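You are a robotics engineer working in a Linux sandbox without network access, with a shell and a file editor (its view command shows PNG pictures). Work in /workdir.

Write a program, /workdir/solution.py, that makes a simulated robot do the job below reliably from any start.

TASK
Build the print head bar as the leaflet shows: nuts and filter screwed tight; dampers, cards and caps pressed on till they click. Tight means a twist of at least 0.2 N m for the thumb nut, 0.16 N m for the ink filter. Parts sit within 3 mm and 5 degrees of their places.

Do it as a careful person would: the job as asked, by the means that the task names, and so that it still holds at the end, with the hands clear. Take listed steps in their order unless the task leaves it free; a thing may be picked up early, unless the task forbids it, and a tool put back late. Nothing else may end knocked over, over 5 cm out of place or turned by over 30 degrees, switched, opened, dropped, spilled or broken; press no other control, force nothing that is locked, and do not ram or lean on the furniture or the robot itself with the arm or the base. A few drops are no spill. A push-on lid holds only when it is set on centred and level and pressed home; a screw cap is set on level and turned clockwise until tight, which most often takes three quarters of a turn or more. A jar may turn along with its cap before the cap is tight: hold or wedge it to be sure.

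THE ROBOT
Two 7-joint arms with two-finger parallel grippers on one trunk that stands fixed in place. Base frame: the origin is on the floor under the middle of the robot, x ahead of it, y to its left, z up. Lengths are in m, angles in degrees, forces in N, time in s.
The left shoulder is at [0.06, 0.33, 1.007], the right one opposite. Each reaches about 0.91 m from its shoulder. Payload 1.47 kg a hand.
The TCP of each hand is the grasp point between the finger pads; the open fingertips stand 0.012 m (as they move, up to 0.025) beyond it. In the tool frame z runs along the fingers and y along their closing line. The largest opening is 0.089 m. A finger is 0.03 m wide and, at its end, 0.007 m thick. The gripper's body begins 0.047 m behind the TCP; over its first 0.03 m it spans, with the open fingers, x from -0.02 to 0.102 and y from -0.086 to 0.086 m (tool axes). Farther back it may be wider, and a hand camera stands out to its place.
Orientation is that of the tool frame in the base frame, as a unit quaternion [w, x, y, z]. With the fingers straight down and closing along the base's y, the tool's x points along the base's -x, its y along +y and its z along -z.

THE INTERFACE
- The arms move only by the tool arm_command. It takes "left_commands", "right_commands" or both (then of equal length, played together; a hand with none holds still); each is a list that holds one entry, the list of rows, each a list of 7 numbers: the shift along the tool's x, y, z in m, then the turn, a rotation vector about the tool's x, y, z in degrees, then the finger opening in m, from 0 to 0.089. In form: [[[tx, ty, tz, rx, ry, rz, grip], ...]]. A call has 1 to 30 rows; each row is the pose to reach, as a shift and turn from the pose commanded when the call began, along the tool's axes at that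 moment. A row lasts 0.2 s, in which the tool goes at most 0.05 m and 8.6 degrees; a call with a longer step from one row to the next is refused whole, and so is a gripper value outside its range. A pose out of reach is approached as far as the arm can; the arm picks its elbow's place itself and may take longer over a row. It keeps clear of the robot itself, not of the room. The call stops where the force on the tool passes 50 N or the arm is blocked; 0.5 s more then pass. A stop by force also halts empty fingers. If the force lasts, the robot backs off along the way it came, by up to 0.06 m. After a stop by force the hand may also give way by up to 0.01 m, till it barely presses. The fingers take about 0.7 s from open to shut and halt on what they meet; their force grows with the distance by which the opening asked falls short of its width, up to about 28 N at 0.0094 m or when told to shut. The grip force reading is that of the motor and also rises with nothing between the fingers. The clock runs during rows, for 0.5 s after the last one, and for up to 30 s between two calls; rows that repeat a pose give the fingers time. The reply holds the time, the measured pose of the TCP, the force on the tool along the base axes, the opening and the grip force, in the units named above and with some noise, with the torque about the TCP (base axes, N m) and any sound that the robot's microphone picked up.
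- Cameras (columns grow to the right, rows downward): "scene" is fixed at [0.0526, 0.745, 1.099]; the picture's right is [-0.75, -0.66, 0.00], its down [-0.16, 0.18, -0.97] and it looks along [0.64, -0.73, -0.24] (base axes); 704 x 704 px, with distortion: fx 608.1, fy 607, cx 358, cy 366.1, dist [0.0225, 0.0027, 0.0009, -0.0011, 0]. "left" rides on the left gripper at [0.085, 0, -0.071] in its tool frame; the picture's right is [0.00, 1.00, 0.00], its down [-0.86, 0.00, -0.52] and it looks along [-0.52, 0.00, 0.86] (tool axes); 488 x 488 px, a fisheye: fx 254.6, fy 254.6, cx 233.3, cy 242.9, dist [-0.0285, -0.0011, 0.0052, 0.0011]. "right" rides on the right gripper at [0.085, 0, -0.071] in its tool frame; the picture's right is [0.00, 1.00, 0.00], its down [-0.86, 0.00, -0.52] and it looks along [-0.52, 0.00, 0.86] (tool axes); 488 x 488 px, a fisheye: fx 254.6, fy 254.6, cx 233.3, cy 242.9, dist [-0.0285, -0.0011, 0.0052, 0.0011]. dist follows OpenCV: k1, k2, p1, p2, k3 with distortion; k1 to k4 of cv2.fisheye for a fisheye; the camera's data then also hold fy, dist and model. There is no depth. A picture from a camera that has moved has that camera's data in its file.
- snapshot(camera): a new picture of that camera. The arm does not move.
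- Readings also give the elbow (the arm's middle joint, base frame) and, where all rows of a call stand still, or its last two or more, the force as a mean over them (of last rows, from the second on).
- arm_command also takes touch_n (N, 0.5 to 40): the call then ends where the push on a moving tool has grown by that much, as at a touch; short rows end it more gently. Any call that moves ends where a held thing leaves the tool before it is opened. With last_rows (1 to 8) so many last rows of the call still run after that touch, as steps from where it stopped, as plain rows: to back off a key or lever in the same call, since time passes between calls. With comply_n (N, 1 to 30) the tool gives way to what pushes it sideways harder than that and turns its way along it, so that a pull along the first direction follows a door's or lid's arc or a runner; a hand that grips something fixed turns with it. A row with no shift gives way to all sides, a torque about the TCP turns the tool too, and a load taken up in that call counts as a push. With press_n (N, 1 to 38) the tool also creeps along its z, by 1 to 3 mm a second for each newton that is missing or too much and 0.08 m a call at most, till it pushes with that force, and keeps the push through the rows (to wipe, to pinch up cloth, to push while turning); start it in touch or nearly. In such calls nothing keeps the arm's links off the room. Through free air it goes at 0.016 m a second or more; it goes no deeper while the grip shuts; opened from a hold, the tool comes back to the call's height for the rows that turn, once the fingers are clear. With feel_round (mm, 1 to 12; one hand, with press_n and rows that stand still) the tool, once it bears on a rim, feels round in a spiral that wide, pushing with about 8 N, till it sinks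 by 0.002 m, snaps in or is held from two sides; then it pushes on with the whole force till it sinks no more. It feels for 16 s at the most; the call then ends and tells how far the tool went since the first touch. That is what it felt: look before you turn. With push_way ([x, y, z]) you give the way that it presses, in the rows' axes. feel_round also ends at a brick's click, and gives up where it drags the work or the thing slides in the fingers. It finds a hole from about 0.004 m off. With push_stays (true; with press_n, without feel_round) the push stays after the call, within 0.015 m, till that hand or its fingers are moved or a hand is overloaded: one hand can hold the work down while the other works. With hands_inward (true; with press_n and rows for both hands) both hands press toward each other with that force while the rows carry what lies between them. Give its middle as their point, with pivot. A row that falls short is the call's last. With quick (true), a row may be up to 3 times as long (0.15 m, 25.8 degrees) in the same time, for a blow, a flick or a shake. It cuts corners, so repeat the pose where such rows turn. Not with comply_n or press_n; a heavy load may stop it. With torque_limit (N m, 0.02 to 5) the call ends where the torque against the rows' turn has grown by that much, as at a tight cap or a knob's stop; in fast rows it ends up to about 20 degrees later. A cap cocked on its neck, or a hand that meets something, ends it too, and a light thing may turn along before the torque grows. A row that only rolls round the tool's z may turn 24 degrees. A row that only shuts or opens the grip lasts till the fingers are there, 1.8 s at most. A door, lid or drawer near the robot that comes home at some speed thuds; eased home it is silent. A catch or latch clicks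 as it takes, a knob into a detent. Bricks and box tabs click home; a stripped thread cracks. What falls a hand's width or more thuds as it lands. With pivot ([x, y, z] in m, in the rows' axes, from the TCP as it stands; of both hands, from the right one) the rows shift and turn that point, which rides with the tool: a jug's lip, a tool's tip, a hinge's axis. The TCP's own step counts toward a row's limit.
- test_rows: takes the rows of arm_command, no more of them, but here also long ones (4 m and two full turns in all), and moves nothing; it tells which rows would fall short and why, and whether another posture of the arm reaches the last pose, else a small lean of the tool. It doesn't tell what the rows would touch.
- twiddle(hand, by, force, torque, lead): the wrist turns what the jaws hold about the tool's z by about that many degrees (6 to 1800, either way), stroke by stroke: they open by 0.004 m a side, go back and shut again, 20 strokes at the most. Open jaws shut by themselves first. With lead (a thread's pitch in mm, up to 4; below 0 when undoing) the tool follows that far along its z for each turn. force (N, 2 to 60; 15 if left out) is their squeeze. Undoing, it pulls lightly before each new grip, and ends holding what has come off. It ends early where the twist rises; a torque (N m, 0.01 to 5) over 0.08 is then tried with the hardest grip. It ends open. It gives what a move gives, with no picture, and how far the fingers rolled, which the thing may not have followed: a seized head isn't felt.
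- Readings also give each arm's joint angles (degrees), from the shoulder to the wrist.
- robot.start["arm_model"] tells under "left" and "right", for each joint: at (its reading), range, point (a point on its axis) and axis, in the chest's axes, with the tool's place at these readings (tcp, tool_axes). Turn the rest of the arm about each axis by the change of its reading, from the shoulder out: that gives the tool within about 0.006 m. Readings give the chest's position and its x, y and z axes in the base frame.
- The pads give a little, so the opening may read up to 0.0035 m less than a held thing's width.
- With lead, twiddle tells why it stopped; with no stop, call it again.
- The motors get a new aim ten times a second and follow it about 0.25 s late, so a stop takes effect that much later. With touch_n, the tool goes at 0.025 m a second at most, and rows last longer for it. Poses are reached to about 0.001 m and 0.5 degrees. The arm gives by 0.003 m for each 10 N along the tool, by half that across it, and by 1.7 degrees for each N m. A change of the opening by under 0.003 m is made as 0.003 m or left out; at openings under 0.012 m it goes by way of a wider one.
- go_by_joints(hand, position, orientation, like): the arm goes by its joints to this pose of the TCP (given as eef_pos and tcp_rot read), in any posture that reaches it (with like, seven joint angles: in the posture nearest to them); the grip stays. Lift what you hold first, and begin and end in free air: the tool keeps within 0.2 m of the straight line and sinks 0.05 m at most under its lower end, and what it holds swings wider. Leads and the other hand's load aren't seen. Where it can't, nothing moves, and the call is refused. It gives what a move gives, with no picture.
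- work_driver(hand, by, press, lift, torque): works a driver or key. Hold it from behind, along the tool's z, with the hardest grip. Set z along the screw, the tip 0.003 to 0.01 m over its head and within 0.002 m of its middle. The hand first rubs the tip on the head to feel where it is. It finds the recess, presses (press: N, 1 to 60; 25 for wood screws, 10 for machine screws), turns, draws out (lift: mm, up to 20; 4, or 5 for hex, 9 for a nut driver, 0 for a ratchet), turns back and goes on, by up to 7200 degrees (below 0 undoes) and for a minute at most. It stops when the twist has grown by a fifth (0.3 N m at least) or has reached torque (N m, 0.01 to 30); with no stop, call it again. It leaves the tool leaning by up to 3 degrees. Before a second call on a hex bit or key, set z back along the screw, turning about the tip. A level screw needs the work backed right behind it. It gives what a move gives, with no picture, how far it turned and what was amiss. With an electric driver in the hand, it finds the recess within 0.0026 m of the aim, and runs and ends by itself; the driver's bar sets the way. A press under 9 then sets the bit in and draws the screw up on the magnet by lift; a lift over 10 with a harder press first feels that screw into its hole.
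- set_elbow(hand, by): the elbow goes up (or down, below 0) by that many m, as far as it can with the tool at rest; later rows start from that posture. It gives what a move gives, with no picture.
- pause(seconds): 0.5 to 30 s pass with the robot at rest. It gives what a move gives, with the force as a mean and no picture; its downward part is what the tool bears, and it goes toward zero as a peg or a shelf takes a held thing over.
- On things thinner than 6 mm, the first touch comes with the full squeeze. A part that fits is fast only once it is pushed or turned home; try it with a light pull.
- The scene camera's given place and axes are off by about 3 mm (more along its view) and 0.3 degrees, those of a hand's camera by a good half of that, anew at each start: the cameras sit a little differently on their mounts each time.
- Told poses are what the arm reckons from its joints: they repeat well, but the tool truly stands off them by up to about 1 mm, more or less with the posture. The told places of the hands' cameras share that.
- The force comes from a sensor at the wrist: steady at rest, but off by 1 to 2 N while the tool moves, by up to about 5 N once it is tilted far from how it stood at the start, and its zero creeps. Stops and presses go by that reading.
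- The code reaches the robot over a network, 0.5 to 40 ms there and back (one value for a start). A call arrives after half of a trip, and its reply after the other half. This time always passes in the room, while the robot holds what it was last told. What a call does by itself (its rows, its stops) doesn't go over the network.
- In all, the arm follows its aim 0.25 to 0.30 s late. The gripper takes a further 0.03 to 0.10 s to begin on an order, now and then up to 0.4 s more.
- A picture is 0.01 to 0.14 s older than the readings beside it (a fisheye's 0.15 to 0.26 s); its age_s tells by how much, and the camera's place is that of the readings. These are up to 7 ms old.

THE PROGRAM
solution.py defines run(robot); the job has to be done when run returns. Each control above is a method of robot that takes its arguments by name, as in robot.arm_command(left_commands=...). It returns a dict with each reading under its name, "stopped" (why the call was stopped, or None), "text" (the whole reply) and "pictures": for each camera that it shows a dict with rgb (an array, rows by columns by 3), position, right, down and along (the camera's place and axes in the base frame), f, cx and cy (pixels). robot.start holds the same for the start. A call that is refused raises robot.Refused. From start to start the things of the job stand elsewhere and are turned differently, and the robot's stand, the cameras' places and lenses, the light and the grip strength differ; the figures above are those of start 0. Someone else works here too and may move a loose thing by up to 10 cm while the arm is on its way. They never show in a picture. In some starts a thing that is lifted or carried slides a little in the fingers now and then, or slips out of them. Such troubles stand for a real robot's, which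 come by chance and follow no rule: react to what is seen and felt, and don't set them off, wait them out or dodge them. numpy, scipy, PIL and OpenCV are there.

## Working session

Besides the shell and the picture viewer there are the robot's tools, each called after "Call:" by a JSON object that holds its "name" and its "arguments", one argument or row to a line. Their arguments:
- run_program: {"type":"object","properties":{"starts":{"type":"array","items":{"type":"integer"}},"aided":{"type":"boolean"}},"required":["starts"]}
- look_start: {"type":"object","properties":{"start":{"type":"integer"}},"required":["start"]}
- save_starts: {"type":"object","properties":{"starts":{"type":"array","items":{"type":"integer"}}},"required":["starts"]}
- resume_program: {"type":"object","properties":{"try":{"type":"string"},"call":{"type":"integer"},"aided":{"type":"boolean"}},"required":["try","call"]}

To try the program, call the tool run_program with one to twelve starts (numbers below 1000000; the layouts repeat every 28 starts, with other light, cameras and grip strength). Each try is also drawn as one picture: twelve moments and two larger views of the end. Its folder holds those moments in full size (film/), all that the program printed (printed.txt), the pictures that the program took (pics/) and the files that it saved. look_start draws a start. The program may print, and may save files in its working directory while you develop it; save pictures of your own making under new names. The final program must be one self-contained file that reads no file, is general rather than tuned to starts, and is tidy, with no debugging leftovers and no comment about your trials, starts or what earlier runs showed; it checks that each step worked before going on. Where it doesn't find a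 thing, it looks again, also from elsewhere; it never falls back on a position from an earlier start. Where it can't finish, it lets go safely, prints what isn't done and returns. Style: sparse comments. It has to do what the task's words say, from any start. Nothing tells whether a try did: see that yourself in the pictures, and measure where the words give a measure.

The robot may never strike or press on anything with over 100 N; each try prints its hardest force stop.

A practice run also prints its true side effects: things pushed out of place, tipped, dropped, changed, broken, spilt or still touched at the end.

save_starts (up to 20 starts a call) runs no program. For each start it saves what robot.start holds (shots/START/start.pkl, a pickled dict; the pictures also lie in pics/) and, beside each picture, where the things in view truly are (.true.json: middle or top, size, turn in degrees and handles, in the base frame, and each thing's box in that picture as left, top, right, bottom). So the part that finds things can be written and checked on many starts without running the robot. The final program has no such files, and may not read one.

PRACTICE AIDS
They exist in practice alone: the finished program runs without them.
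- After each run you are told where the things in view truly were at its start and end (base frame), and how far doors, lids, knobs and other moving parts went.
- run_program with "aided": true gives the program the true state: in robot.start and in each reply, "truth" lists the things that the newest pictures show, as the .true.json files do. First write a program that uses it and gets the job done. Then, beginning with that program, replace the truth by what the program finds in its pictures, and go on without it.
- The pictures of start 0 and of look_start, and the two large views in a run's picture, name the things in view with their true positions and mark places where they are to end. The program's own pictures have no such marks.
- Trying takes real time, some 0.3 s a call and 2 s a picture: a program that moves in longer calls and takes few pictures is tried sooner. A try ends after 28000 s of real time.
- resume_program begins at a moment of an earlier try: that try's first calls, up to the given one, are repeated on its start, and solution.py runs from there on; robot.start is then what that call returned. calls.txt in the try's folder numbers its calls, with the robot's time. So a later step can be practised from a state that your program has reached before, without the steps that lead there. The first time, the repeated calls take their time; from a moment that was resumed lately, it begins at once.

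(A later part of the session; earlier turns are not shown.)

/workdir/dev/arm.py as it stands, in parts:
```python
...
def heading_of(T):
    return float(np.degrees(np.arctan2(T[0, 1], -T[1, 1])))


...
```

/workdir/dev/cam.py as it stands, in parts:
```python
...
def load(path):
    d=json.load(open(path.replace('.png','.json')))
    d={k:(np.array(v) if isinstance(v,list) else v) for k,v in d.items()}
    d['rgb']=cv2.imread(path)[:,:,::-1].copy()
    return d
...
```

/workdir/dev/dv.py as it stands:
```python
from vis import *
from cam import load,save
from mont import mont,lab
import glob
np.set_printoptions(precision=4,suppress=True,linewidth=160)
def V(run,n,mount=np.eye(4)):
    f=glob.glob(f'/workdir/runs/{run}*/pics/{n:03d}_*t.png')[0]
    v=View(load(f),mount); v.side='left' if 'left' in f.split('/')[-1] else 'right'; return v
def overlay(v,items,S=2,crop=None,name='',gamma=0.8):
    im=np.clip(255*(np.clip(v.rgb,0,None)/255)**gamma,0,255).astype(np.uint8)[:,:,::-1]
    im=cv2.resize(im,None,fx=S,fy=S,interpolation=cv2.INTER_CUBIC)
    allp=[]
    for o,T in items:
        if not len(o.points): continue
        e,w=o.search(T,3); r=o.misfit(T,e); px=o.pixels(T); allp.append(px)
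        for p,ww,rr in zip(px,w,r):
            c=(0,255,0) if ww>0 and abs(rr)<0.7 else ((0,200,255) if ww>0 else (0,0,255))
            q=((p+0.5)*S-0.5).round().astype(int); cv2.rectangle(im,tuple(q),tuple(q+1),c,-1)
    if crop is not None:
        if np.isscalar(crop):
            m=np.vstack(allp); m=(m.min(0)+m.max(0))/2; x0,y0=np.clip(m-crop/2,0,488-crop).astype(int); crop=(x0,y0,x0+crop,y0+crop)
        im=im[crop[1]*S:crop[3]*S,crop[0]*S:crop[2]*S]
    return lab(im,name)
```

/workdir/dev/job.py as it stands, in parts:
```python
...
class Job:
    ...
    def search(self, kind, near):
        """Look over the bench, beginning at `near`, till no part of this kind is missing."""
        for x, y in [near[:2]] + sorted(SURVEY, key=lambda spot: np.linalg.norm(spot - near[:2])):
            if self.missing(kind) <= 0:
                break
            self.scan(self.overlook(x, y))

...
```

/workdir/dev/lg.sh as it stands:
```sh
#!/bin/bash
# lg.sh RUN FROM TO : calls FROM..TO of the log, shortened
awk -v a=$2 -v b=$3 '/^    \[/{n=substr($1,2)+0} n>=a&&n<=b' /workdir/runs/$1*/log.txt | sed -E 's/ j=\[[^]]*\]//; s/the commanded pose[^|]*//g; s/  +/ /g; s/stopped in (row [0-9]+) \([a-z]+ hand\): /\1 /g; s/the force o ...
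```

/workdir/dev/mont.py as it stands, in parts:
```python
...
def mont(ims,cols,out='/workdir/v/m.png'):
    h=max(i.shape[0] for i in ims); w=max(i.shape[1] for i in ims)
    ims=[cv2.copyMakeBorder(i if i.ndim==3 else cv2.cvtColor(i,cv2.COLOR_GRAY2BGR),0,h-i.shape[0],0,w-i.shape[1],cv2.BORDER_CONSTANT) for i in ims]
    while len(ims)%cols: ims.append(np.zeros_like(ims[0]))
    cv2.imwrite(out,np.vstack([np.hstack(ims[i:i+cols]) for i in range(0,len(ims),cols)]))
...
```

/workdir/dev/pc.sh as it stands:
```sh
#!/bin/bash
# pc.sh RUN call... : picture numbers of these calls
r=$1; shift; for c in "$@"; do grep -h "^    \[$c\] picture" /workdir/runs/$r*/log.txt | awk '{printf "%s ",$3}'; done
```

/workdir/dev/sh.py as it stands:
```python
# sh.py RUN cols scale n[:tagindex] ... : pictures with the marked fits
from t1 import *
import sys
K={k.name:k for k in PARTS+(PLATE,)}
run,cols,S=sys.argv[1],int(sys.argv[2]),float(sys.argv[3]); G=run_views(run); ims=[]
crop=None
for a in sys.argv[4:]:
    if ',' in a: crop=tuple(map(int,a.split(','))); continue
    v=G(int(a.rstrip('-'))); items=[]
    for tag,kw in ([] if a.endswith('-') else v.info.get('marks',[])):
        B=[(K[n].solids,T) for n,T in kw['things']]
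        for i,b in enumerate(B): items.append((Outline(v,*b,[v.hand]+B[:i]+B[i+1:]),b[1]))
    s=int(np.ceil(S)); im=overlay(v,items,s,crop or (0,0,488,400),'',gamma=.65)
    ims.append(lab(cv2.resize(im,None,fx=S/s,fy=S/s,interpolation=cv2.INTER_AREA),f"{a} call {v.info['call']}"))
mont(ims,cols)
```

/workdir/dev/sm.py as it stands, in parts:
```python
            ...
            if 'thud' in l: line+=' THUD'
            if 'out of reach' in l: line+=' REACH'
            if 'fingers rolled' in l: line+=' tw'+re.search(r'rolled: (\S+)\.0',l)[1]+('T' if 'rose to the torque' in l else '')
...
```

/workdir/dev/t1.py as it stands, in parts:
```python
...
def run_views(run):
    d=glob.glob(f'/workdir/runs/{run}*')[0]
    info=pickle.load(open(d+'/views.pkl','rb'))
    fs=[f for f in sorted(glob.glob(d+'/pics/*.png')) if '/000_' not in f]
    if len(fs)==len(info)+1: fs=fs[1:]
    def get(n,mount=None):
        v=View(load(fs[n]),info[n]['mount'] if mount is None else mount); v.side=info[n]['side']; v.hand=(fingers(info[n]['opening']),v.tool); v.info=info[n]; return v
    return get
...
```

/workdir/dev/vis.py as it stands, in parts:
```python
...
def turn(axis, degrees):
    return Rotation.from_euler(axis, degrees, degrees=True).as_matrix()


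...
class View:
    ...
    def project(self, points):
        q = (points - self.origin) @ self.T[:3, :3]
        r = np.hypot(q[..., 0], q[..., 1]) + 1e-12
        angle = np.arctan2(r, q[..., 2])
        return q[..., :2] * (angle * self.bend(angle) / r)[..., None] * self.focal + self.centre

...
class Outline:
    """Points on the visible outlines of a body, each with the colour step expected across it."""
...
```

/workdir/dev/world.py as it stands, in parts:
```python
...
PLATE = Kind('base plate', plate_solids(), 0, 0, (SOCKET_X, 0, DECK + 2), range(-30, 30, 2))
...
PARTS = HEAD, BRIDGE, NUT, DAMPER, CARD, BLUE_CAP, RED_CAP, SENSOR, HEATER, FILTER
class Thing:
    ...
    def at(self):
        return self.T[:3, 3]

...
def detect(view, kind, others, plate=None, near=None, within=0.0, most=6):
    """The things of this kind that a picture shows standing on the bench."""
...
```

```bash
cd /workdir/dev; python3 sm.py 017 7 20 | sed -E 's/ P[0-9.]+\/([0-9]+)\/(-?[0-9]+)/ \1\/\2/; s/the [a-z]+ [a-z]+ is not where it was/gone/' | awk '/^#/{print;next}{printf "%s |",$0; if(++n%2==0)print ""}' | cut -c1-420
```

```text
# 017_start10
 7 damp c316 15/-9 [gone c319] | 7 damp c319 25/-9 [gone c332] |
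 7 damp c332 15/-9 [the fingers met something beside the ink damper c339] | 7 damp c339 15/-9 [the fingers met something beside the ink damper c346] |
 7 damp c346 15/-9 [the fingers met something beside the ink damper c353] | 7 damp c353 15/-9 [the fingers met something beside the ink damper c360] |
 8 damp c360 5/-9 0.7 snap16N l=-0.2 | 9 damp c388 30/3 6.0 0.7 snap16N l=-0.4 |
10 damp c415 0/9 1.0 snap18N l=-0.1 |11 card c440 25/0 [gone c446] |
11 card c446 25/3 [gone c452] |11 card c452 30/0 [gone c457] |
11 card c457 30/0 [gone c462] |11 card c462 35/3 [gone c469] |
11 card c469 25/0 [gone c474] |12 card c474 20/3 [gone c481] |
12 card c481 20/0 [gone c493] |12 card c493 25/0 [gone c498] |
12 card c498 20/3 [gone c505] |12 card c505 35/0 [gone c510] |
12 card c510 30/0 [gone c517] |13 card c517 25/0 [gone c524] |
13 card c524 25/0 [gone c531] |13 card c531 15/0 [gone c536] |
13 card c536 25/3 [gone c543] |13 card c543 25/0 [gone c550] |
13 card c550 25/0 [gone c557] |14 card c557 10/0 6.6 5.3 6.8 5.8 6.8 5.4 6.8 6.7 NOSNAP25N r=5.6 |
15 cap c605 0/0 3.8 snap13N r=-2.5 |16 cap c629 0/0 -0.5 snap12N r=-1.6 |
17 sens c650 0/0 [gone c659] |17 sens c659 0/0 1.1 r=1.1 |
18 heat c677 0/0 1.7 r=1.7 |19 filt c696 0/0 |
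19 filt c711 0/0 3.7 tw1049T l=-1.7 |# 017_start11
 7 damp c180 15/-9 4.6 1.3 snap17N l=0.3 |
 8 damp c207 5/-9 1.2 snap16N l=-0.2 | 9 damp c231 0/9 [gone c236] |
 9 damp c236 30/3 4.2 1.0 snap15N l=-0.9 |10 damp c264 0/9 1.0 snap17N l=-0.5 |
11 card c288 25/0 6.7 6.6 6.4 6.5 6.6 4.5 6.6 6.6 snap11N r=-1.9 |12 card c336 20/0 6.3 5.3 6.4 6.9 6.4 7.1 7.1 6.4 snap14N r=-0.6 |
13 card c382 15/0 6.4 6.3 7.2 5.3 7.2 5.3 7.1 6.6 snap13N r=-0.8 |14 card c428 [no driver card in sight c447] |
15 cap c447 0/0 -1.1 snap12N r=-2.1 |16 cap c469 0/0 -1.0 snap14N r=-2.2 |
17 sens c491 0/0 1.2 r=1.2 |18 heat c510 0/0 21.6 1.4 r=1.4 |
19 filt c532 0/0 |19 filt c547 0/0 3.6 tw1048T l=0.5 |
# 017_start12
 7 damp c233 15/-9 3.6 snap17N l=-0.7 | 8 damp c260 5/-9 0.1 snap16N l=-0.8 |
 9 damp c283 30/3 0.8 snap16N l=-0.5 |10 damp c307 0/9 0.7 snap17N l=-0.4 |
11 card c331 25/0 6.5 6.5 6.9 5.5 6.9 6.7 6.8 6.4 snap13N r=-1.5 |12 card c380 25/0 8.7 8.7 8.5 7.3 8.8 7.7 9.0 8.3 snap15N r=0.8 |
13 card c427 15/3 6.5 6.1 6.9 1.1 snap13N r=-5.9 |14 card c462 10/0 5.8 5.8 6.6 5.0 6.1 6.8 6.6 5.5 NOSNAP25N r=0.2 |
15 cap c511 0/0 -0.2 snap12N r=-1.2 |16 cap c532 0/0 -0.9 snap13N r=-2.0 |
17 sens c555 0/0 0.8 r=0.8 |18 heat c573 0/0 20.8 0.3 r=0.3 |
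19 filt c595 0/0 |19 filt c610 0/0 2.9 tw1050T l=-1.0 |
# 017_start4
 7 damp c189 15/-9 1.2 snap18N l=-0.3 | 8 damp c214 5/-9 0.9 snap17N l=-0.1 |
 9 damp c238 30/3 4.5 0.8 snap15N l=-0.5 |10 damp c266 0/9 0.5 snap17N l=-0.5 |
11 card c290 25/0 [gone c315] |11 card c315 40/3 [gone c337] |
11 card c337 25/0 [gone c346] |11 card c346 25/0 8.9 9.6 8.9 9.5 9.7 9.8 9.4 9.5 NOSNAP25N r=3.7 |
12 card c409 20/0 [gone c427] |12 card c427 20/0 [gone c448] |
12 card c448 30/0 6.0 6.1 6.8 5.1 6.6 4.8 6.6 5.9 snap12N r=-1.8 |13 card c499 15/0 [gone c520] |
13 card c520 15/0 [gone c544] |13 card c544 15/0 [gone c557] |
13 card c557 15/0 [gone c577] |13 card c577 15/0 [gone c589] |
13 card c589 15/0 6.5 5.0 6.8 5.0 6.5 6.9 6.6 6.3 NOSNAP26N r=0.3 |14 card c639 10/0 [gone c660] |
14 card c660 [no driver card in sight c663] |14 card c663 10/0 [gone c668] |
14 card c668 10/0 [gone c673] |14 card c673 10/0 6.2 6.5 7.1 5.9 7.0 7.2 7.2 5.5 NOSNAP25N r=1.5 |
15 cap c722 0/0 -0.6 snap13N r=-1.7 |16 cap c744 0/0 -0.5 snap14N r=-1.7 |
17 sens c766 0/0 1.8 r=1.8 |18 heat c785 0/0 3.0 r=3.0 |
19 filt c804 0/0 |19 filt c819 0/0 3.3 tw1060T l=-0.4 |
# 017_start5
 7 damp c259 10/0 21.8 23.4 23.2 23.5 23.8 23.4 23.7 23.6 NOSNAP9N l=14.1 | 8 damp c311 0/0 1.5 snap17N l=0.3 |
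 9 damp c334 10/0 1.7 snap18N l=0.4 |10 damp c360 0/0 2.0 snap17N l=0.8 |
11 card c384 25/-9 -2.5 NOSNAP25N r=-4.7 |12 card c414 20/0 7.1 6.2 6.5 7.5 7.5 7.1 7.4 6.9 snap16N r=-1.0 |
13 card c468 15/0 5.6 5.3 7.4 6.4 5.2 7.4 5.3 7.0 NOSNAP24N r=5.5 |14 card c526 [no driver card in sight c545] |
15 cap c545 0/0 -1.3 snap14N r=-2.3 |16 cap c568 0/0 [gone c571] |
16 cap c571 5/0 [gone c575] |16 cap c575 0/0 [gone c580] |
16 cap c580 0/0 -0.6 snap14N r=-1.6 |17 sens c604 0/0 1.0 r=1.0 |
18 heat c623 0/0 20.6 0.8 r=0.8 |19 filt c645 0/0 |
19 filt c660 0/0 3.2 tw1048T l=0.3 |# 017_start6
 7 damp c263 15/-9 1.7 snap18N l=0.8 |
 8 damp c289 5/-9 1.4 snap17N l=0.3 | 9 damp c313 30/3 9.7 8.8 10.7 10.0 9.6 10.5 10.2 10.1 NOSNAP24N l=9.9 |
10 damp c360 0/9 1.7 snap18N l=0.4 |11 card c384 40/0 7.9 7.5 8.3 6.4 8.0 6.2 8.2 7.8 snap13N r=-0.2 |
12 card c442 20/3 5.7 7.0 7.1 7.1 7.0 5.9 7.1 6.0 snap12N r=-1.1 |13 card c491 15/0 6.9 7.1 7.5 5.8 7.5 6.8 7.6 6.7 snap13N r=-0.3 |
14 card c537 15/0 5.4 5.6 6.8 7.2 7.1 5.7 7.2 5.5 snap25N r=0.8 |15 cap c586 0/0 -1.0 snap15N r=-1.6 |
16 cap c608 0/0 -0.7 snap11N r=-1.7 |17 sens c630 0/0 2.9 r=2.9 |
18 heat c649 0/0 1.4 r=1.4 |19 filt c668 0/0 |
19 filt c683 0/0 3.5 tw1049T l=0.7 |# 017_start7
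 7 damp c182 15/-9 0.8 snap16N l=-0.5 |
 8 damp c207 5/-9 5.0 0.6 snap17N l=-0.5 | 9 damp c233 30/3 1.2 snap18N l=-0.5 |
10 damp c258 0/9 0.3 snap19N l=-0.9 |11 card c283 30/0 5.3 5.0 5.6 4.2 5.9 5.5 5.6 5.1 snap15N r=-3.0 |
12 card c332 30/3 5.0 5.3 5.7 3.9 5.8 4.1 5.6 5.5 NOSNAP26N r=0.9 |13 card c382 15/3 6.3 6.2 6.9 5.5 6.7 5.2 6.8 5.3 snap13N r=-1.6 |
14 card c428 10/0 6.3 5.9 6.7 5.2 6.4 6.0 6.7 6.4 NOSNAP25N r=3.5 |15 cap c477 0/0 -1.3 snap8N r=-2.3 |
16 cap c498 0/0 -1.5 snap13N r=-2.5 |17 sens c521 0/0 1.1 r=1.1 |
18 heat c540 0/0 0.8 r=0.8 |19 filt c559 0/0 |
19 filt c574 0/0 2.7 tw1050T l=-2.8 |# 017_start9
 7 damp c286 10/-9 REACH REACH [gone c289] |
 7 damp c289 15/-9 REACH P1.63/15/-9 REACH REACH REACH REACH 28.3 REACH REACH 28.3 REACH REACH REACH 28.3 REACH REACH REACH 28.3 REACH REACH REACH 28.3 REACH REACH REACH 28.3 REACH REACH REACH 28.3 REACH REACH 28.3 NOSNAP9N l=3.1 | 8 damp c341 5/-9 0.7 snap16N l=-0.4 |
 9 damp c365 30/3 REACH REACH REACH REACH REACH 28.2 REACH REACH REACH REACH 28.2 REACH REACH REACH REACH 28.2 REACH REACH REACH REACH 28.2 REACH REACH REACH REACH 28.2 REACH REACH REACH REACH 28.2 REACH REACH REACH REACH 28.2 REACH REACH REACH 28.2 NOSNA |10 damp c425 0/9 0.4 snap17N l=-0.8 |
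11 card c448 REACH REACH REACH REACH REACH [no driver card in sight c468] |11 card c468 25/0 REACH REACH REACH REACH REACH REACH REACH REACH [gone c488] |
11 card c488 35/6 REACH REACH P1.62/25/6 REACH REACH P1.62/25/6 REACH REACH P1.75/40/3 REACH REACH REACH REACH REACH REACH REACH [the jaws missed the driver card c508] |11 card c508 25/0 REACH REACH P0.5/25/0 REACH REACH P0.5/25/0 REACH REACH P0.5/25/0 REACH REACH REACH REACH REACH REACH [the jaws missed the driver card c526] |
11 card c526 25/3 REACH REACH P2.84/30/0 REACH REACH P2.84/30/0 REACH REACH P2.9/30/0 REACH REACH REACH REACH REACH REACH [the jaws missed the driver card c544] |11 card c544 30/0 REACH REACH P2.83/30/0 REACH REACH P2.92/25/3 REACH REACH P2.92/30/0 REACH REACH REACH REACH REACH REACH [the jaws missed the driver card c562] |
12 card c562 30/0 REACH REACH P2.91/20/3 REACH REACH P2.88/20/3 REACH REACH P2.91/20/3 REACH REACH REACH REACH REACH REACH [the jaws missed the driver card c580] |12 card c580 20/3 REACH REACH P2.85/30/0 REACH REACH P2.8/30/0 REACH REACH P2.93/20/3 REACH REACH REACH REACH REACH REACH [the jaws missed the driver card c598] |
12 card c598 20/3 REACH REACH P2.86/20/3 REACH REACH P2.86/20/3 REACH REACH P2.8/20/3 REACH REACH REACH REACH REACH REACH [the jaws missed the driver card c616] |12 card c616 30/0 REACH REACH P2.88/30/0 REACH REACH P2.8/30/0 REACH REACH P2.91/20/3 REACH REACH REACH REACH REACH REACH [the jaws missed the driver card c634] |
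12 card c634 20/0 REACH REACH P2.85/20/3 REACH REACH P2.84/20/3 REACH REACH P2.91/20/3 REACH REACH REACH REACH REACH REACH [the jaws missed the driver card c652] |12 card c652 20/0 REACH REACH P2.81/20/3 REACH REACH P2.9/30/0 REACH REACH P2.96/20/3 REACH REACH REACH REACH REACH REACH [the jaws missed the driver card c670] |
13 card c670 15/3 REACH REACH P2.95/30/0 REACH REACH P2.98/20/0 REACH REACH P2.92/30/0 REACH REACH REACH REACH REACH REACH [the jaws missed the driver card c688] |13 card c688 30/0 REACH REACH P2.94/15/3 REACH REACH P2.93/30/0 REACH REACH P2.89/15/3 REACH REACH REACH REACH REACH REACH [the jaws missed the driver card c706] |
13 card c706 15/3 REACH REACH P2.98/20/0 REACH REACH P2.98/20/0 REACH REACH P2.98/20/0 REACH REACH REACH REACH REACH REACH [the jaws missed the driver card c724] |13 card c724 30/0 REACH REACH P2.96/30/0 REACH REACH P2.98/20/0 REACH REACH P2.98/20/0 REACH REACH REACH REACH REACH REACH [the jaws missed the driver card c742] |
13 card c742 30/0 REACH REACH P2.98/20/0 REACH REACH P2.93/15/3 REACH REACH P2.93/30/0 REACH REACH REACH REACH REACH REACH [the jaws missed the driver card c760] |13 card c760 15/3 REACH REACH P2.97/15/3 REACH REACH P2.92/15/3 REACH REACH P2.95/15/3 REACH REACH REACH REACH REACH REACH [the jaws missed the driver card c778] |
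14 card c778 15/3 REACH REACH P2.93/10/3 REACH REACH P2.91/15/3 REACH REACH P2.93/10/3 REACH REACH REACH REACH REACH REACH [the jaws missed the driver card c796] |14 card c796 15/3 REACH REACH P2.93/10/3 REACH REACH P2.91/30/0 REACH REACH P2.88/15/3 REACH REACH REACH REACH REACH REACH [the jaws missed the driver card c814] |
14 card c814 30/0 REACH REACH P2.93/10/3 REACH REACH P2.93/10/3 REACH REACH P2.9/15/3 REACH REACH REACH REACH REACH REACH [the jaws missed the driver card c832] |14 card c832 15/3 REACH REACH P2.84/15/3 REACH REACH P2.93/10/3 REACH REACH P2.93/10/3 REACH REACH REACH REACH REACH REACH [the jaws missed the driver card c850] |
14 card c850 10/3 REACH REACH P2.9/15/3 REACH REACH P2.95/10/3 REACH REACH P2.88/15/3 REACH REACH REACH REACH REACH REACH [the jaws missed the driver card c868] |14 card c868 10/3 REACH REACH P2.93/10/3 REACH REACH P2.93/10/3 REACH REACH P2.93/10/3 REACH REACH REACH REACH REACH REACH [the jaws missed the driver card c886] |
15 cap c886 0/0 REACH REACH P0.0/0/0 REACH REACH P0.0/0/0 REACH REACH P0.0/0/0 REACH REACH REACH REACH REACH REACH REACH [the jaws missed the blue cap c905] |15 cap c905 0/0 REACH REACH P0.0/0/0 REACH REACH P0.0/0/0 REACH REACH P0.0/0/0 REACH REACH REACH REACH REACH REACH REACH [the jaws missed the blue cap c924] |
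15 cap c924 0/0 REACH REACH P0.0/0/0 REACH REACH P0.0/0/0 REACH REACH P0.0/0/0 REACH REACH REACH REACH REACH REACH REACH [the jaws missed the blue cap c943] |15 cap c943 0/0 REACH REACH P0.0/0/0 REACH REACH P0.0/0/0 REACH REACH P0.0/0/0 REACH REACH REACH REACH REACH REACH REACH [the jaws missed the blue cap c962] |
15 cap c962 0/0 REACH REACH P0.0/0/0 REACH REACH P0.0/0/0 REACH REACH P0.0/0/0 REACH REACH REACH REACH REACH REACH REACH [the jaws missed the blue cap c981] |15 cap c981 0/0 REACH REACH P0.0/0/0 REACH REACH P0.0/0/0 REACH REACH P0.0/0/0 REACH REACH REACH REACH REACH REACH REACH [the jaws missed the blue cap c1000] |
16 cap c1000 0/0 REACH REACH P0.0/0/0 REACH REACH P0.0/0/0 REACH REACH P0.0/0/0 REACH REACH REACH REACH REACH REACH REACH [the jaws missed the red cap c1019] |16 cap c1019 0/0 REACH REACH P0.0/0/0 REACH REACH P0.0/0/0 REACH REACH P0.0/0/0 REACH REACH REACH REACH REACH REACH REACH [the jaws missed the red cap c1038] |
16 cap c1038 0/0 REACH REACH P0.0/0/0 REACH REACH P0.0/0/0 REACH REACH P0.0/0/0 REACH REACH REACH REACH REACH REACH REACH [the jaws missed the red cap c1057] |16 cap c1057 0/0 REACH REACH P0.0/0/0 REACH REACH P0.0/0/0 REACH REACH P0.0/0/0 REACH REACH REACH REACH REACH REACH REACH [the jaws missed the red cap c1076] |
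16 cap c1076 0/0 REACH REACH P0.0/0/0 REACH REACH P0.0/0/0 REACH REACH P0.0/0/0 REACH REACH REACH REACH REACH REACH REACH [the jaws missed the red cap c1095] |16 cap c1095 0/0 REACH REACH P0.0/0/0 REACH REACH P0.0/0/0 REACH REACH P0.0/0/0 REACH REACH REACH REACH REACH REACH REACH [the jaws missed the red cap c1114] |
17 sens c1114 0/0 REACH REACH P0.0/0/0 REACH REACH P0.0/0/0 REACH REACH P0.0/0/0 REACH REACH REACH REACH REACH REACH [the jaws missed the level sensor c1132] |17 sens c1132 0/0 REACH REACH P0.0/0/0 REACH REACH P0.0/0/0 REACH REACH P0.0/0/0 REACH REACH REACH REACH REACH REACH [the jaws missed the level sensor c1150] |
17 sens c1150 0/0 REACH REACH P0.0/0/0 REACH REACH P0.0/0/0 REACH REACH P0.0/0/0 REACH REACH REACH REACH REACH REACH [the jaws missed the level sensor c1168] |17 sens c1168 0/0 REACH REACH P0.0/0/0 REACH REACH P0.0/0/0 REACH REACH P0.0/0/0 REACH REACH REACH REACH REACH REACH [the jaws missed the level sensor c1186] |
17 sens c1186 0/0 REACH REACH P0.0/0/0 REACH REACH P0.0/0/0 REACH REACH P0.0/0/0 REACH REACH REACH REACH REACH REACH [the jaws missed the level sensor c1204] |17 sens c1204 0/0 REACH REACH P0.0/0/0 REACH REACH P0.0/0/0 REACH REACH P0.0/0/0 REACH REACH REACH REACH REACH REACH [the jaws missed the level sensor c1222] |
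18 heat c1222 0/0 REACH REACH P0.0/0/0 REACH REACH P0.0/0/0 REACH REACH P0.0/0/0 REACH REACH REACH REACH REACH REACH [the jaws missed the ink heater c1240] |18 heat c1240 0/0 REACH REACH P0.0/0/0 REACH REACH P0.0/0/0 REACH REACH P0.0/0/0 REACH REACH REACH REACH REACH REACH [the jaws missed the ink heater c1258] |
18 heat c1258 0/0 REACH REACH P0.0/0/0 REACH REACH P0.0/0/0 REACH REACH P0.0/0/0 REACH REACH REACH REACH REACH REACH [the jaws missed the ink heater c1276] |18 heat c1276 0/0 REACH REACH P0.0/0/0 REACH REACH P0.0/0/0 REACH REACH P0.0/0/0 REACH REACH REACH REACH REACH REACH [the jaws missed the ink heater c1294] |
18 heat c1294 0/0 REACH REACH P0.0/0/0 REACH REACH P0.0/0/0 REACH REACH P0.0/0/0 REACH REACH REACH REACH REACH REACH [the jaws missed the ink heater c1312] |18 heat c1312 0/0 REACH REACH P0.0/0/0 REACH REACH P0.0/0/0 REACH REACH P0.0/0/0 REACH REACH REACH REACH REACH REACH [the jaws missed the ink heater c1330] |
19 filt c1330 0/3 REACH REACH P0.0/0/0 REACH REACH P0.0/0/0 REACH REACH P0.0/0/0 REACH REACH REACH REACH REACH REACH [the jaws missed the ink filter c1348] |19 filt c1348 0/0 REACH REACH P0.0/0/0 REACH REACH P0.0/0/0 REACH REACH P0.0/0/0 REACH REACH REACH REACH REACH REACH [the jaws missed the ink filter c1366] |
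19 filt c1366 0/0 REACH REACH P0.0/0/0 REACH REACH P0.0/0/0 REACH REACH P0.0/0/0 REACH REACH REACH REACH REACH REACH [the jaws missed the ink filter c1384] |19 filt c1384 0/0 REACH REACH P0.0/0/0 REACH REACH P0.0/0/0 REACH REACH P0.0/0/0 REACH REACH REACH REACH REACH REACH [the jaws missed the ink filter c1402] |
19 filt c1402 0/0 REACH REACH P0.0/0/0 REACH REACH P0.0/0/0 REACH REACH P0.0/0/0 REACH REACH REACH REACH REACH REACH [the jaws missed the ink filter c1420] |19 filt c1420 0/0 REACH REACH P0.0/0/0 REACH REACH P0.0/0/0 REACH REACH P0.0/0/0 REACH REACH REACH REACH REACH REACH [the jaws missed the ink filter c1438] |
```

```bash
cd /workdir/dev
sed -i "s/if 'out of reach' in l: line+=' REACH'/if 'out of reach' in l and 'REACH' not in line: line+=' REACH'/" sm.py
cat > gp.py <<'E'
# gp.py RUN: lookout pictures that ended in "not where it was"
import sys,glob,re
for d in sorted(glob.glob(f'/workdir/runs/{sys.argv[1]}*')):
    pics=[];out=[];plan=False
    for l in open(d+'/log.txt'):
        if l.startswith('plan'): pics=[]
        m=re.search(r'picture (\d+)',l)
        if m: pics.append(int(m[1]))
        if 'not where it was' in l and pics: out.append(f'{pics[0]}:{l.split()[3]}')
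    print(d.split('/')[-1],' '.join(out))
E
python3 gp.py 017
cat > dt.py <<'E'
# dt.py RUN:pic:kind ... : best detections near the picture's middle, with overlays
from t1 import *
import sys
ims=[]
for a in sys.argv[1:]:
    run,n,name=a.split(':'); v=run_views(run)(int(n)); kind=[k for k in PARTS if name in k.name][0]
    d=glob.glob(f'/workdir/runs/{run}*')[0]; st=pickle.load(open(d+'/states.pkl','rb')); s=st[max([c for c in st if c<=v.info['call']],default=min(st))]
    P=s['plate']; around=[v.hand,(PLATE.solids,P)]
    near=v.origin*1
    f=sorted(detect(v,kind,around,P,near,0.06),key=lambda t:np.linalg.norm(t.at[:2]-near[:2])-0.05*t.quality)
    print(a,[((t.at[:2]*1000).round(),round(t.quality,2),np.round(t.parts,2).tolist()) for t in f[:2]])
    c=v.project(np.r_[near[:2],0.76]).astype(int); c=np.clip(c,75,410)
    ims.append(overlay(v,[(Outline(v,kind.solids,t.T,[v.hand,(kind.rack,t.T)],2),t.T) for t in f[:1]],2,(c[0]-75,c[1]-75,c[0]+75,c[1]+75),a[4:],gamma=.7))
mont(ims,5)
E
```

```text
017_start10 36:nut 42:nut 60:nut 64:nut 68:nut 72:nut 76:nut 80:damper 81:damper 106:card 108:card 110:card 112:card 114:card 117:card 119:card 123:card 126:card 128:card 131:card 133:card 136:card 139:card 142:card 144:card 147:card 150:card 168:sensor
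017_start11 57:damper
017_start12 40:nut 45:nut 50:nut 55:nut
017_start4 68:card 77:card 86:card 100:card 103:card 118:card 128:card 138:card 141:card 151:card 159:card 169:card 171:card
017_start5 109:cap 110:cap 111:cap
017_start6 
017_start7 
017_start9 47:damper 76:card
```

```bash
cd /workdir/dev; python3 dt.py 017_start10:36:nut 017_start10:60:nut 017_start10:80:damper 017_start10:106:card 017_start10:110:card 017_start10:168:sensor 017_start11:57:damper 017_start12:40:nut 017_start4:68:card 017_start4:77:card 017_start4:100:card 017_start4:138:card 017_start5:109:red 017_start9:47:damper 017_start9:76:card
```

```text
017_start10:36:nut []
017_start10:60:nut []
017_start10:80:damper []
017_start10:106:card [(array([ 789., -205.]), np.float64(0.46), [0.53, 0.77, 0.28]), (array([ 781., -252.]), np.float64(0.53), [0.62, 0.74, 0.26])]
017_start10:110:card [(array([ 783., -245.]), np.float64(0.27), [0.36, 0.57, 0.24])]
017_start10:168:sensor []
017_start11:57:damper []
017_start12:40:nut []
017_start4:68:card [(array([ 808., -251.]), np.float64(0.45), [0.52, 0.74, 0.26]), (array([ 792., -298.]), np.float64(0.58), [0.63, 0.84, 0.31])]
017_start4:77:card [(array([ 810., -253.]), np.float64(0.56), [0.64, 0.77, 0.22]), (array([ 771., -347.]), np.float64(0.31), [0.41, 0.57, 0.21])]
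017_start4:100:card [(array([ 809., -253.]), np.float64(0.59), [0.64, 0.85, 0.28])]
017_start4:138:card [(array([ 808., -253.]), np.float64(0.55), [0.61, 0.82, 0.36])]
017_start5:109:red []
017_start9:47:damper []
017_start9:76:card []
```

View /workdir/v/m.png

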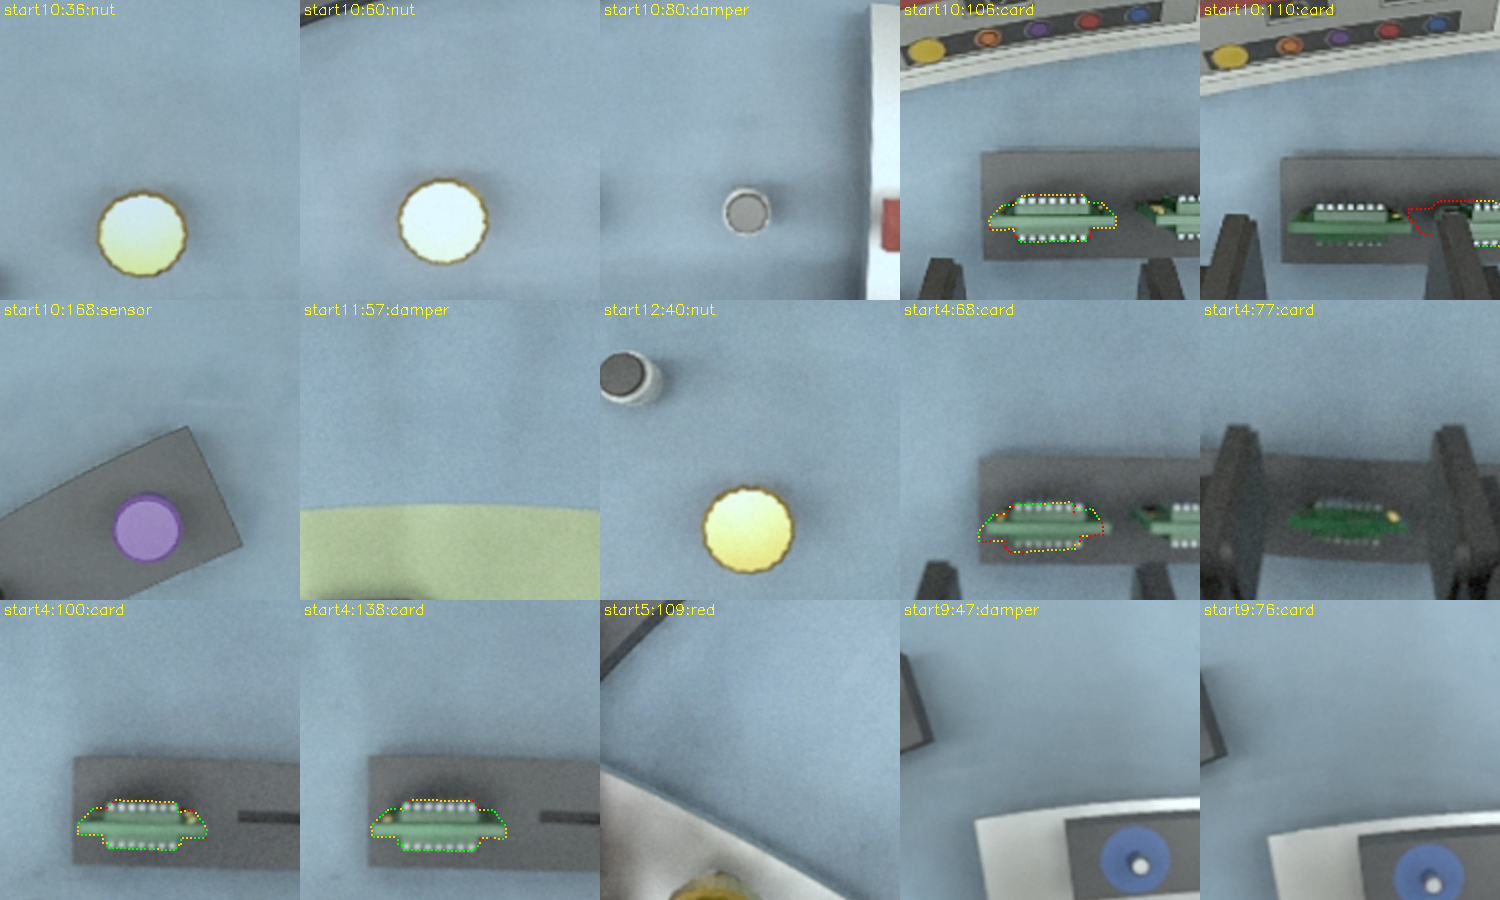

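```bash
cd /workdir/dev; cat > bias.py <<'E'
# bias.py RUN: where the tool ended relative to the goal (along heading, across), per kind
import sys,glob,re,pickle,collections
from world import *
from arm import heading_of
R=collections.defaultdict(list)
for d in sorted(glob.glob(f'/workdir/runs/{sys.argv[1]}*')):
    st=pickle.load(open(d+'/states.pkl','rb')); goal=None
    for l in open(d+'/log.txt'):
        if l.startswith('===='): name=l.split()[-2]; ok=True; goal=None
        m=re.match(r'  STATE (\d+)',l)
        if m and st[int(m[1])].get('goal') is not None: goal=st[int(m[1])]['goal']; side=st[int(m[1])]['side']
        m=re.search(r' p=\[([^]]*)\]',l)
        if m: p=np.array(m[1].split(),float)/1000
        if 'pressed False' in l: ok=False
        if l.startswith('final height') and goal is not None and ok and (name in('nut','filter') or abs(p[2]-goal[2,3])<.004):
            R[name,side].append((p-goal[:3,3])@turn('z',heading_of(goal))*1000)
for k,v in R.items(): v=np.array(v); print(k,len(v),'mean',v.mean(0).round(2),'sd',v.std(0).round(2))
E
python3 bias.py 017; ./lg.sh 017_start7 345 381 150 | grep -v picture; ./pc.sh 017_start7 $(seq 340 382)
```

```text
('head', 'left') 31 mean [-0.29 -0.09  0.25] sd [0.4  0.37 0.54]
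('nut', 'left') 8 mean [-0.84  0.53  4.16] sd [0.77 1.74 4.35]
('damper', 'left') 27 mean [ 0.36 -0.15 -0.23] sd [0.41 0.26 0.48]
('cap', 'right') 14 mean [-0.15 -0.02 -1.92] sd [0.27 0.25 0.39]
('sensor', 'right') 7 mean [0.13 0.07 1.42] sd [0.18 0.33 0.68]
('heater', 'right') 7 mean [-0.07 -0.01  1.34] sd [0.44 0.25 0.81]
('filter', 'left') 7 mean [-0.12  0.21 -0.62] sd [0.9  0.82 1.19]
('bridge', 'left') 3 mean [ 0.33  0.35 -0.07] sd [0.69 0.26 0.13]
('nut', 'right') 7 mean [ 0.08 -0.55  8.94] sd [1.42 1.6  9.9 ]
('card', 'right') 13 mean [ 1.41 -0.44 -0.93] sd [0.44 0.29 1.03]
('bridge', 'right') 1 mean [ 0.13 -0.64  0.02] sd [0. 0. 0.]
 [345] t=823.3 r p=[729.3 22. 841.2] F=[0.1 0.3 0.4] M=[-0.04, 0.07, -0.03] w=35.9 g=28.1 
 [346] t=825.5 r p=[729. 22.8 836.9] F=[1. 0.6 0.8] M=[-0.03, 0.03, -0.03] w=35.9 g=28.5 row 9 TOUCH; 
hop 0.0 0.0 height 5.0 at [-0. 0.3]
 [347] t=826.5 r p=[728.9 22.4 840.3] F=[-0.1 0.3 0.1] M=[-0.04, 0.02, -0.03] w=35.9 g=28.1 
 [348] t=827.2 r p=[727.8 22.8 841. ] F=[-0.5 0.1 0.3] M=[-0.02, -0.01, -0.02] w=35.9 g=28.0 
 [349] t=829.5 r p=[728. 22.6 837.2] F=[0.3 0.7 1.1] M=[-0.05, 0.02, -0.04] w=35.9 g=28.1 row 9 TOUCH; 
hop -1.3 0.0 height 5.3 at [-1.1 0.1]
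 [350] t=830.2 r p=[726.6 22.8 839.7] F=[0.1 0.2 0.3] M=[-0.02, 0.05, -0.02] w=35.9 g=27.0 
 [351] t=831.0 r p=[730.5 22.5 841.7] F=[0.2 0.2 0.5] M=[-0.02, 0.08, -0.02] w=35.9 g=28.1 
 [352] t=833.2 r p=[730.9 22.8 837.6] F=[-0.1 0.2 1. ] M=[-0.03, 0.04, -0.03] w=35.9 g=28.4 row 9 TOUCH; 
hop 1.3 0.0 height 5.7 at [1.8 0.1]
 [353] t=834.0 r p=[730.9 22.8 840.6] F=[-0.2 0.3 0.3] M=[-0.04, 0.01, -0.03] w=35.9 g=27.3 
 [354] t=834.7 r p=[728. 21.6 840.5] F=[ 0. -0.2 0.1] M=[0.03, 0.03, 0.01] w=35.9 g=28.3 
 [355] t=837.5 r p=[728.2 21.7 835.8] F=[0.3 0.4 1.1] M=[-0.01, 0.01, -0.01] w=35.9 g=28.0 row 11 TOUCH; 
hop -0.65 -1.2 height 3.9 at [-0.5 -0.6]
 [356] t=838.4 r p=[728.1 21.5 840.5] F=[0.1 0. 0. ] M=[0.01, 0.04, 0.0] w=35.9 g=27.9 
 [357] t=839.2 r p=[728.2 24.1 841. ] F=[0. 0.1 0.3] M=[-0.01, 0.05, -0.02] w=35.9 g=27.9 
 [358] t=841.2 r p=[728.7 23.6 837.7] F=[ 0.3 -0.5 1.8] M=[0.01, 0.05, -0.01] w=35.9 g=28.0 row 8 TOUCH; 
hop -0.65 1.2 height 5.8 at [-0.2 0.6]
 [359] t=842.0 r p=[728.5 24.1 840.2] F=[0. 0.2 0.3] M=[-0.03, 0.05, -0.03] w=35.9 g=27.8 
 [360] t=842.9 r p=[730. 21.2 840.8] F=[0.1 0.1 0.2] M=[-0.01, 0.04, -0.01] w=35.9 g=28.1 
 [361] t=845.5 r p=[729.7 22. 836. ] F=[-0.2 0.4 1.5] M=[-0.03, 0.01, -0.02] w=35.9 g=27.9 row 10 TOUCH; 
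hop 0.65 -1.2 height 4.1 at [ 0.6 -0.4]
 [362] t=846.4 r p=[728.9 21.4 840.1] F=[0.2 0.1 0.5] M=[-0.01, 0.09, -0.01] w=35.9 g=27.5 
 [363] t=847.2 r p=[730. 23.2 841. ] F=[ 0.4 -0.1 0.2] M=[0.01, 0.08, 0.0] w=35.9 g=27.3 
 [364] t=849.3 r p=[730.3 23.3 837.5] F=[ 0.2 -0.4 1.2] M=[-0.01, 0.05, -0.01] w=35.9 g=28.0 row 8 TOUCH; 
hop 0.65 1.2 height 5.6 at [1.5 0.9]
 [365] t=850.0 r p=[728.9 22.8 840.3] F=[0. 0. 0.5] M=[0.0, 0.06, -0.01] w=35.9 g=27.5 
 [366] t=852.3 r p=[729.2 23.1 837.4] F=[0.6 0.2 1. ] M=[-0.01, 0.01, -0.01] w=35.9 g=28.5 row 9 TOUCH; 
hop 0.0 0.0 height 5.5 at [0.3 0.2]
ENTERED False
 [367] t=853.4 r p=[729.2 23.1 837.3] F=[-1.4 -1. 4.6] M=[-0.05, 0.11, -0.03] w=35.9 g=28.1 
 [368] t=854.6 r p=[729.7 23. 837.2] F=[-2.7 -2.1 7.7] M=[-0.05, 0.1, -0.03] w=35.9 g=28.0 
 [369] t=855.7 r p=[729.5 22.4 836.7] F=[-2. -1.9 8.5] M=[-0.07, 0.07, -0.05] w=35.9 g=27.5 
 [370] t=856.9 r p=[729.9 22.2 836.5] F=[-2.1 -2.3 11.2] M=[-0.06, -0.01, -0.06] w=35.9 g=28.0 
 [371] t=858.1 r p=[730.4 22.2 834.4] F=[-0.1 -1.6 11.6] M=[-0.08, -0.09, 0.02] w=35.9 g=28.2 
 [372] t=859.2 r p=[730.5 22.2 834.1] F=[-1.6 -2.5 14.5] M=[-0.12, -0.06, 0.03] w=35.9 g=27.6 
 [373] t=860.4 r p=[731.3 21.9 833.3] F=[ 0. -1.9 16.6] M=[-0.11, -0.22, 0.04] w=35.9 g=27.6 
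 [374] t=861.5 r p=[731.6 21.9 833.1] F=[-0.8 -2.5 18.9] M=[-0.12, -0.16, 0.06] w=35.9 g=27.7 
 [375] t=862.7 r p=[732.4 21.6 832.7] F=[-0.2 -2.5 21.4] M=[-0.13, -0.23, 0.07] w=35.9 g=27.6 
 [376] t=863.8 r p=[732.6 21.5 832.4] F=[ 0.6 -2.3 22.7] M=[-0.07, -0.33, 0.07] w=35.9 g=28.0 
 [377] t=865.0 r p=[732.8 21.4 832.2] F=[-1. -3.3 26. ] M=[-0.03, -0.29, 0.04] w=35.9 g=28.0 
pressed False [-1.1 -3.4 25.7] [ 3.6 -1.7 -5.2]
 [378] t=866.6 r p=[733.7 21.9 832.8] F=[-1.2 -1.1 2.9] M=[0.16, -0.03, 0.05] w=35.9 g=27.9 
final height 0.9
 [380] t=867.5 r p=[733.5 21. 832.4] F=[-0.2 -0.9 2.7] M=[0.03, 0.0, -0.03] w=38.8 g=0.0 
 [381] t=869.3 r p=[733.6 20.8 867.1] F=[0. 0.1 0.4] M=[-0.01, 0.03, -0.01] w=38.8 g=0.1 
73 74 75 76 
```

```bash
cd /workdir/dev; for a in "017_start7 317 330" "017_start12 448 460" "017_start6 571 584"; do ./lg.sh $a 110 | grep -v picture | sed -E 's/ t=[0-9.]+//; s/ w=.*g=[0-9.]+//'; echo; done; python3 sh.py 017_start7 4 1.6 120,150,350,340 69 70 71 72 73 74 75 76
```

```text
 [317] r p=[732.9 67.9 837.6] F=[-0.3 0.2 1. ] M=[-0.04, 0.03, -0.03] row 10 TOUCH; 
hop 0.65 1.2 height 5.6 at [2. 1.2]
 [318] r p=[730.4 67.5 840.9] F=[-0.3 0.2 0.1] M=[-0.02, -0.02, -0.02] 
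 [319] r p=[731.2 66.6 837.1] F=[0.1 0.5 1.5] M=[-0.03, 0.03, -0.03] row 9 TOUCH; 
hop 0.0 0.0 height 5.1 at [-0.4 -0.1]
ENTERED False
 [320] r p=[731.2 66.6 837.1] F=[-1.6 -0.8 4.2] M=[-0.06, 0.07, -0.04] 
 [321] r p=[730.9 66.5 836. ] F=[-1.3 -1.3 6.4] M=[-0.12, 0.07, -0.05] 
 [322] r p=[730.9 66.3 835.8] F=[-2. -1.2 8.6] M=[-0.13, 0.04, -0.06] 
 [323] r p=[731. 66.3 835.5] F=[-2.7 -1.8 10.8] M=[-0.14, 0.06, -0.06] 
 [324] r p=[731.3 66.4 834.2] F=[-0.8 -1.3 12.2] M=[-0.1, 0.01, -0.04] 
 [325] r p=[731.2 66.2 833.5] F=[-1.9 -2.2 15.1] M=[-0.13, 0.04, -0.04] 
 [326] r p=[731.6 66.3 833. ] F=[-0.2 -1.9 16.1] M=[-0.09, -0.07, -0.03] 
 [327] r p=[731.8 66.1 828.7] F=[ 1. -0.9 14.8] M=[-0.05, -0.17, -0.02] heard: snap
pressed True [ 1.2 -0.9 14.7] [ 0.6 -0.5 -8.4]
 [328] r p=[732.1 66.3 829. ] F=[2.7 1.7 0.2] M=[0.11, -0.12, -0.01] 
final height -3.0
 [330] r p=[731.8 66.1 828.5] F=[-0.2 0.2 0.3] M=[-0.02, 0.01, -0.02] 

 [448] r p=[734.8 -22.6 844.4] F=[ 0.1 0.2 -0.6] M=[0.0, 0.02, -0.01] 
 [449] r p=[732.6 -23.6 844.2] F=[ 0.5 0. -0.3] M=[0.02, 0.07, 0.0] 
 [450] r p=[731.8 -22.6 835.7] F=[-0.4 -0.1 0.8] M=[0.07, 0.05, 0.02] row 12 TOUCH; 
hop -0.65 -1.2 height 1.1 at [-1.9 0. ]
ENTERED True
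 [451] r p=[731.8 -22.5 835.8] F=[-2. -0.8 4. ] M=[0.0, 0.09, 0.0] 
 [452] r p=[731.6 -22.5 835.3] F=[-2.6 -0.7 6.6] M=[0.0, 0.12, -0.01] 
 [453] r p=[731.7 -22.6 834.9] F=[-4. -1.1 9.1] M=[-0.05, 0.15, -0.01] 
 [454] r p=[731.8 -22.4 833.7] F=[-2. -0.9 10.4] M=[0.01, 0.04, 0.0] 
 [455] r p=[731.8 -22.4 833.2] F=[-3.5 -1.6 13.4] M=[-0.03, 0.1, 0.0] 
 [456] r p=[731.8 -22.6 832.8] F=[-3.1 -1.7 14.9] M=[-0.04, 0.02, -0.01] 
 [457] r p=[732.2 -22.5 828.6] F=[ 0.5 1. 12.7] M=[-0.09, -0.15, -0.01] heard: snap
pressed True [ 0.2 1.1 13.1] [ 0.4 0.1 -7.2]
 [458] r p=[733.4 -22.1 828.8] F=[0.5 0.5 2. ] M=[0.02, -0.03, 0.01] 
final height -5.9
 [460] r p=[732.6 -23.6 827.9] F=[-0.1 0.5 -0.6] M=[-0.01, -0.02, 0.0] 

 [571] r p=[737.5 -65.7 838.6] F=[-0.1 0.1 1.1] M=[0.07, -0.01, 0.01] row 9 TOUCH; 
hop 0.0 0.0 height 5.5 at [-0.2 -0.1]
ENTERED False
 [572] r p=[737.6 -65.6 838.6] F=[-1.7 -0.6 4.5] M=[0.02, 0.09, 0.0] 
 [573] r p=[737.4 -65.6 838.3] F=[-2.3 -1.2 7. ] M=[0.01, 0.09, 0.01] 
 [574] r p=[737.6 -65.6 837.7] F=[-3.4 -1.9 10.3] M=[0.0, 0.14, 0.01] 
 [575] r p=[737.4 -65.8 836.7] F=[-2.2 -0.6 11. ] M=[0.04, 0.06, 0.01] 
 [576] r p=[737.8 -65.8 836.2] F=[-3.1 -1.2 14. ] M=[0.03, 0.11, 0.02] 
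 [577] r p=[737.8 -65.8 835.7] F=[-3. -1. 16.1] M=[-0.02, 0.1, 0.0] 
 [578] r p=[738.3 -66.4 834. ] F=[-3. -2.7 17. ] M=[0.28, 0.03, 0.01] 
 [579] r p=[738.4 -66.6 833.7] F=[-3.2 -3.4 19.9] M=[0.38, 0.03, 0.03] 
 [580] r p=[739.1 -66.9 833.3] F=[-4.2 -3.2 23. ] M=[0.41, 0.03, 0.03] 
 [581] r p=[738.9 -67.1 833.1] F=[-3.3 -3.1 25.5] M=[0.48, -0.03, 0.03] heard: snap
pressed True [-2.9 -2.9 25.4] [ 1.3 -1.4 -5.5]
 [582] r p=[739.9 -66.4 833.9] F=[ 1.5 -0.7 2.5] M=[0.5, -0.17, 0.01] 
final height 0.8
 [584] r p=[738.8 -67.5 833.5] F=[ 0. -0.1 3.2] M=[0.12, -0.01, 0.01] 
```

View /workdir/v/m.png

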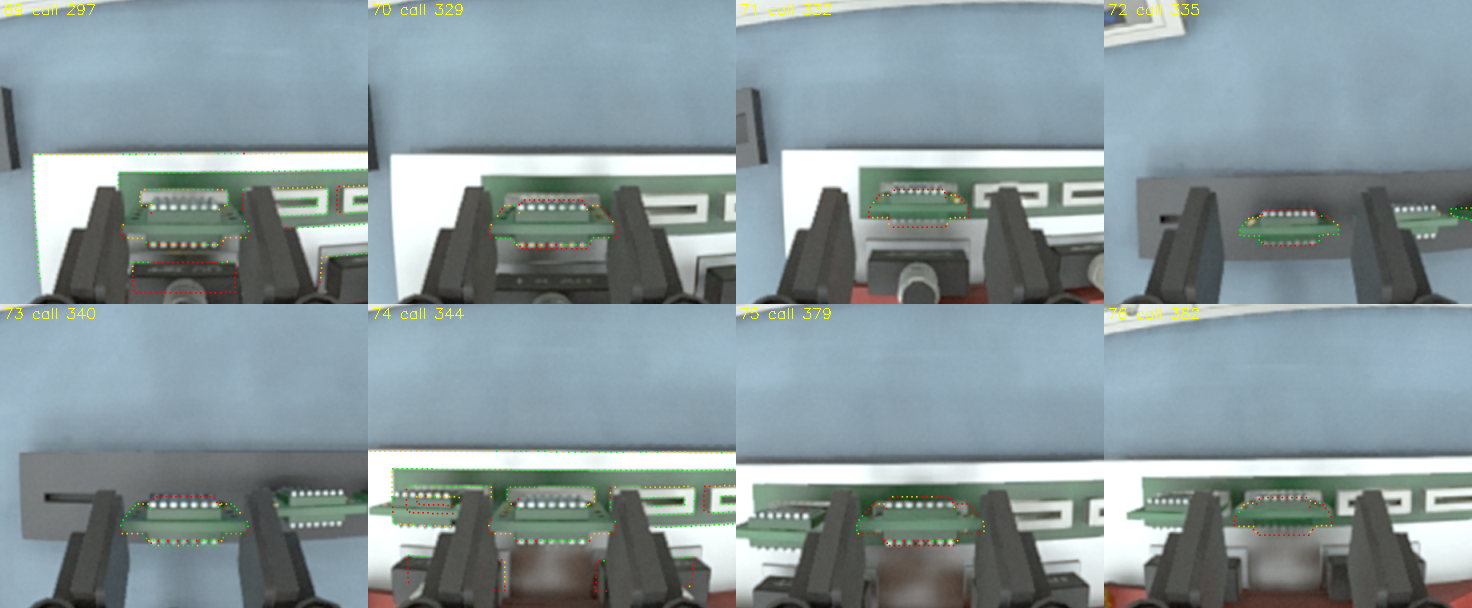

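```bash
cd /workdir/dev; cat > ih.py <<'E'
# ih.py RUN seat[,seat] ... : pairs (lifted, aim) of in-hand pictures
from t1 import *
import sys,re
K={k.name:k for k in PARTS}
ims=[]
for a in sys.argv[1:]:
    run,seat=a.split(':'); d=glob.glob(f'/workdir/runs/{run}*')[0]; G=run_views(run); cur=None; pics=[]
    for l in open(d+'/log.txt'):
        if l.startswith('===='): cur=l.split()[2]
        m=re.search(r'picture (\d+)',l)
        if m and cur==seat: pics.append(int(m[1]))
    for n in pics:
        v=G(n)
        for tag,kw in v.info.get('marks',[]):
            if tag in('lifted','aim'):
                name,T=kw['things'][0]
                ims.append(overlay(v,[(Outline(v,K[name].solids,T,[v.hand],5),T)],2,(143,170,323,340),f'{a[4:]} {n} {tag}',gamma=.6))
mont(ims,4)
E
python3 ih.py 017_start5:1 017_start5:2 017_start12:12 017_start4:11 017_start9:4 017_start7:4
```

```text
(no output)
```

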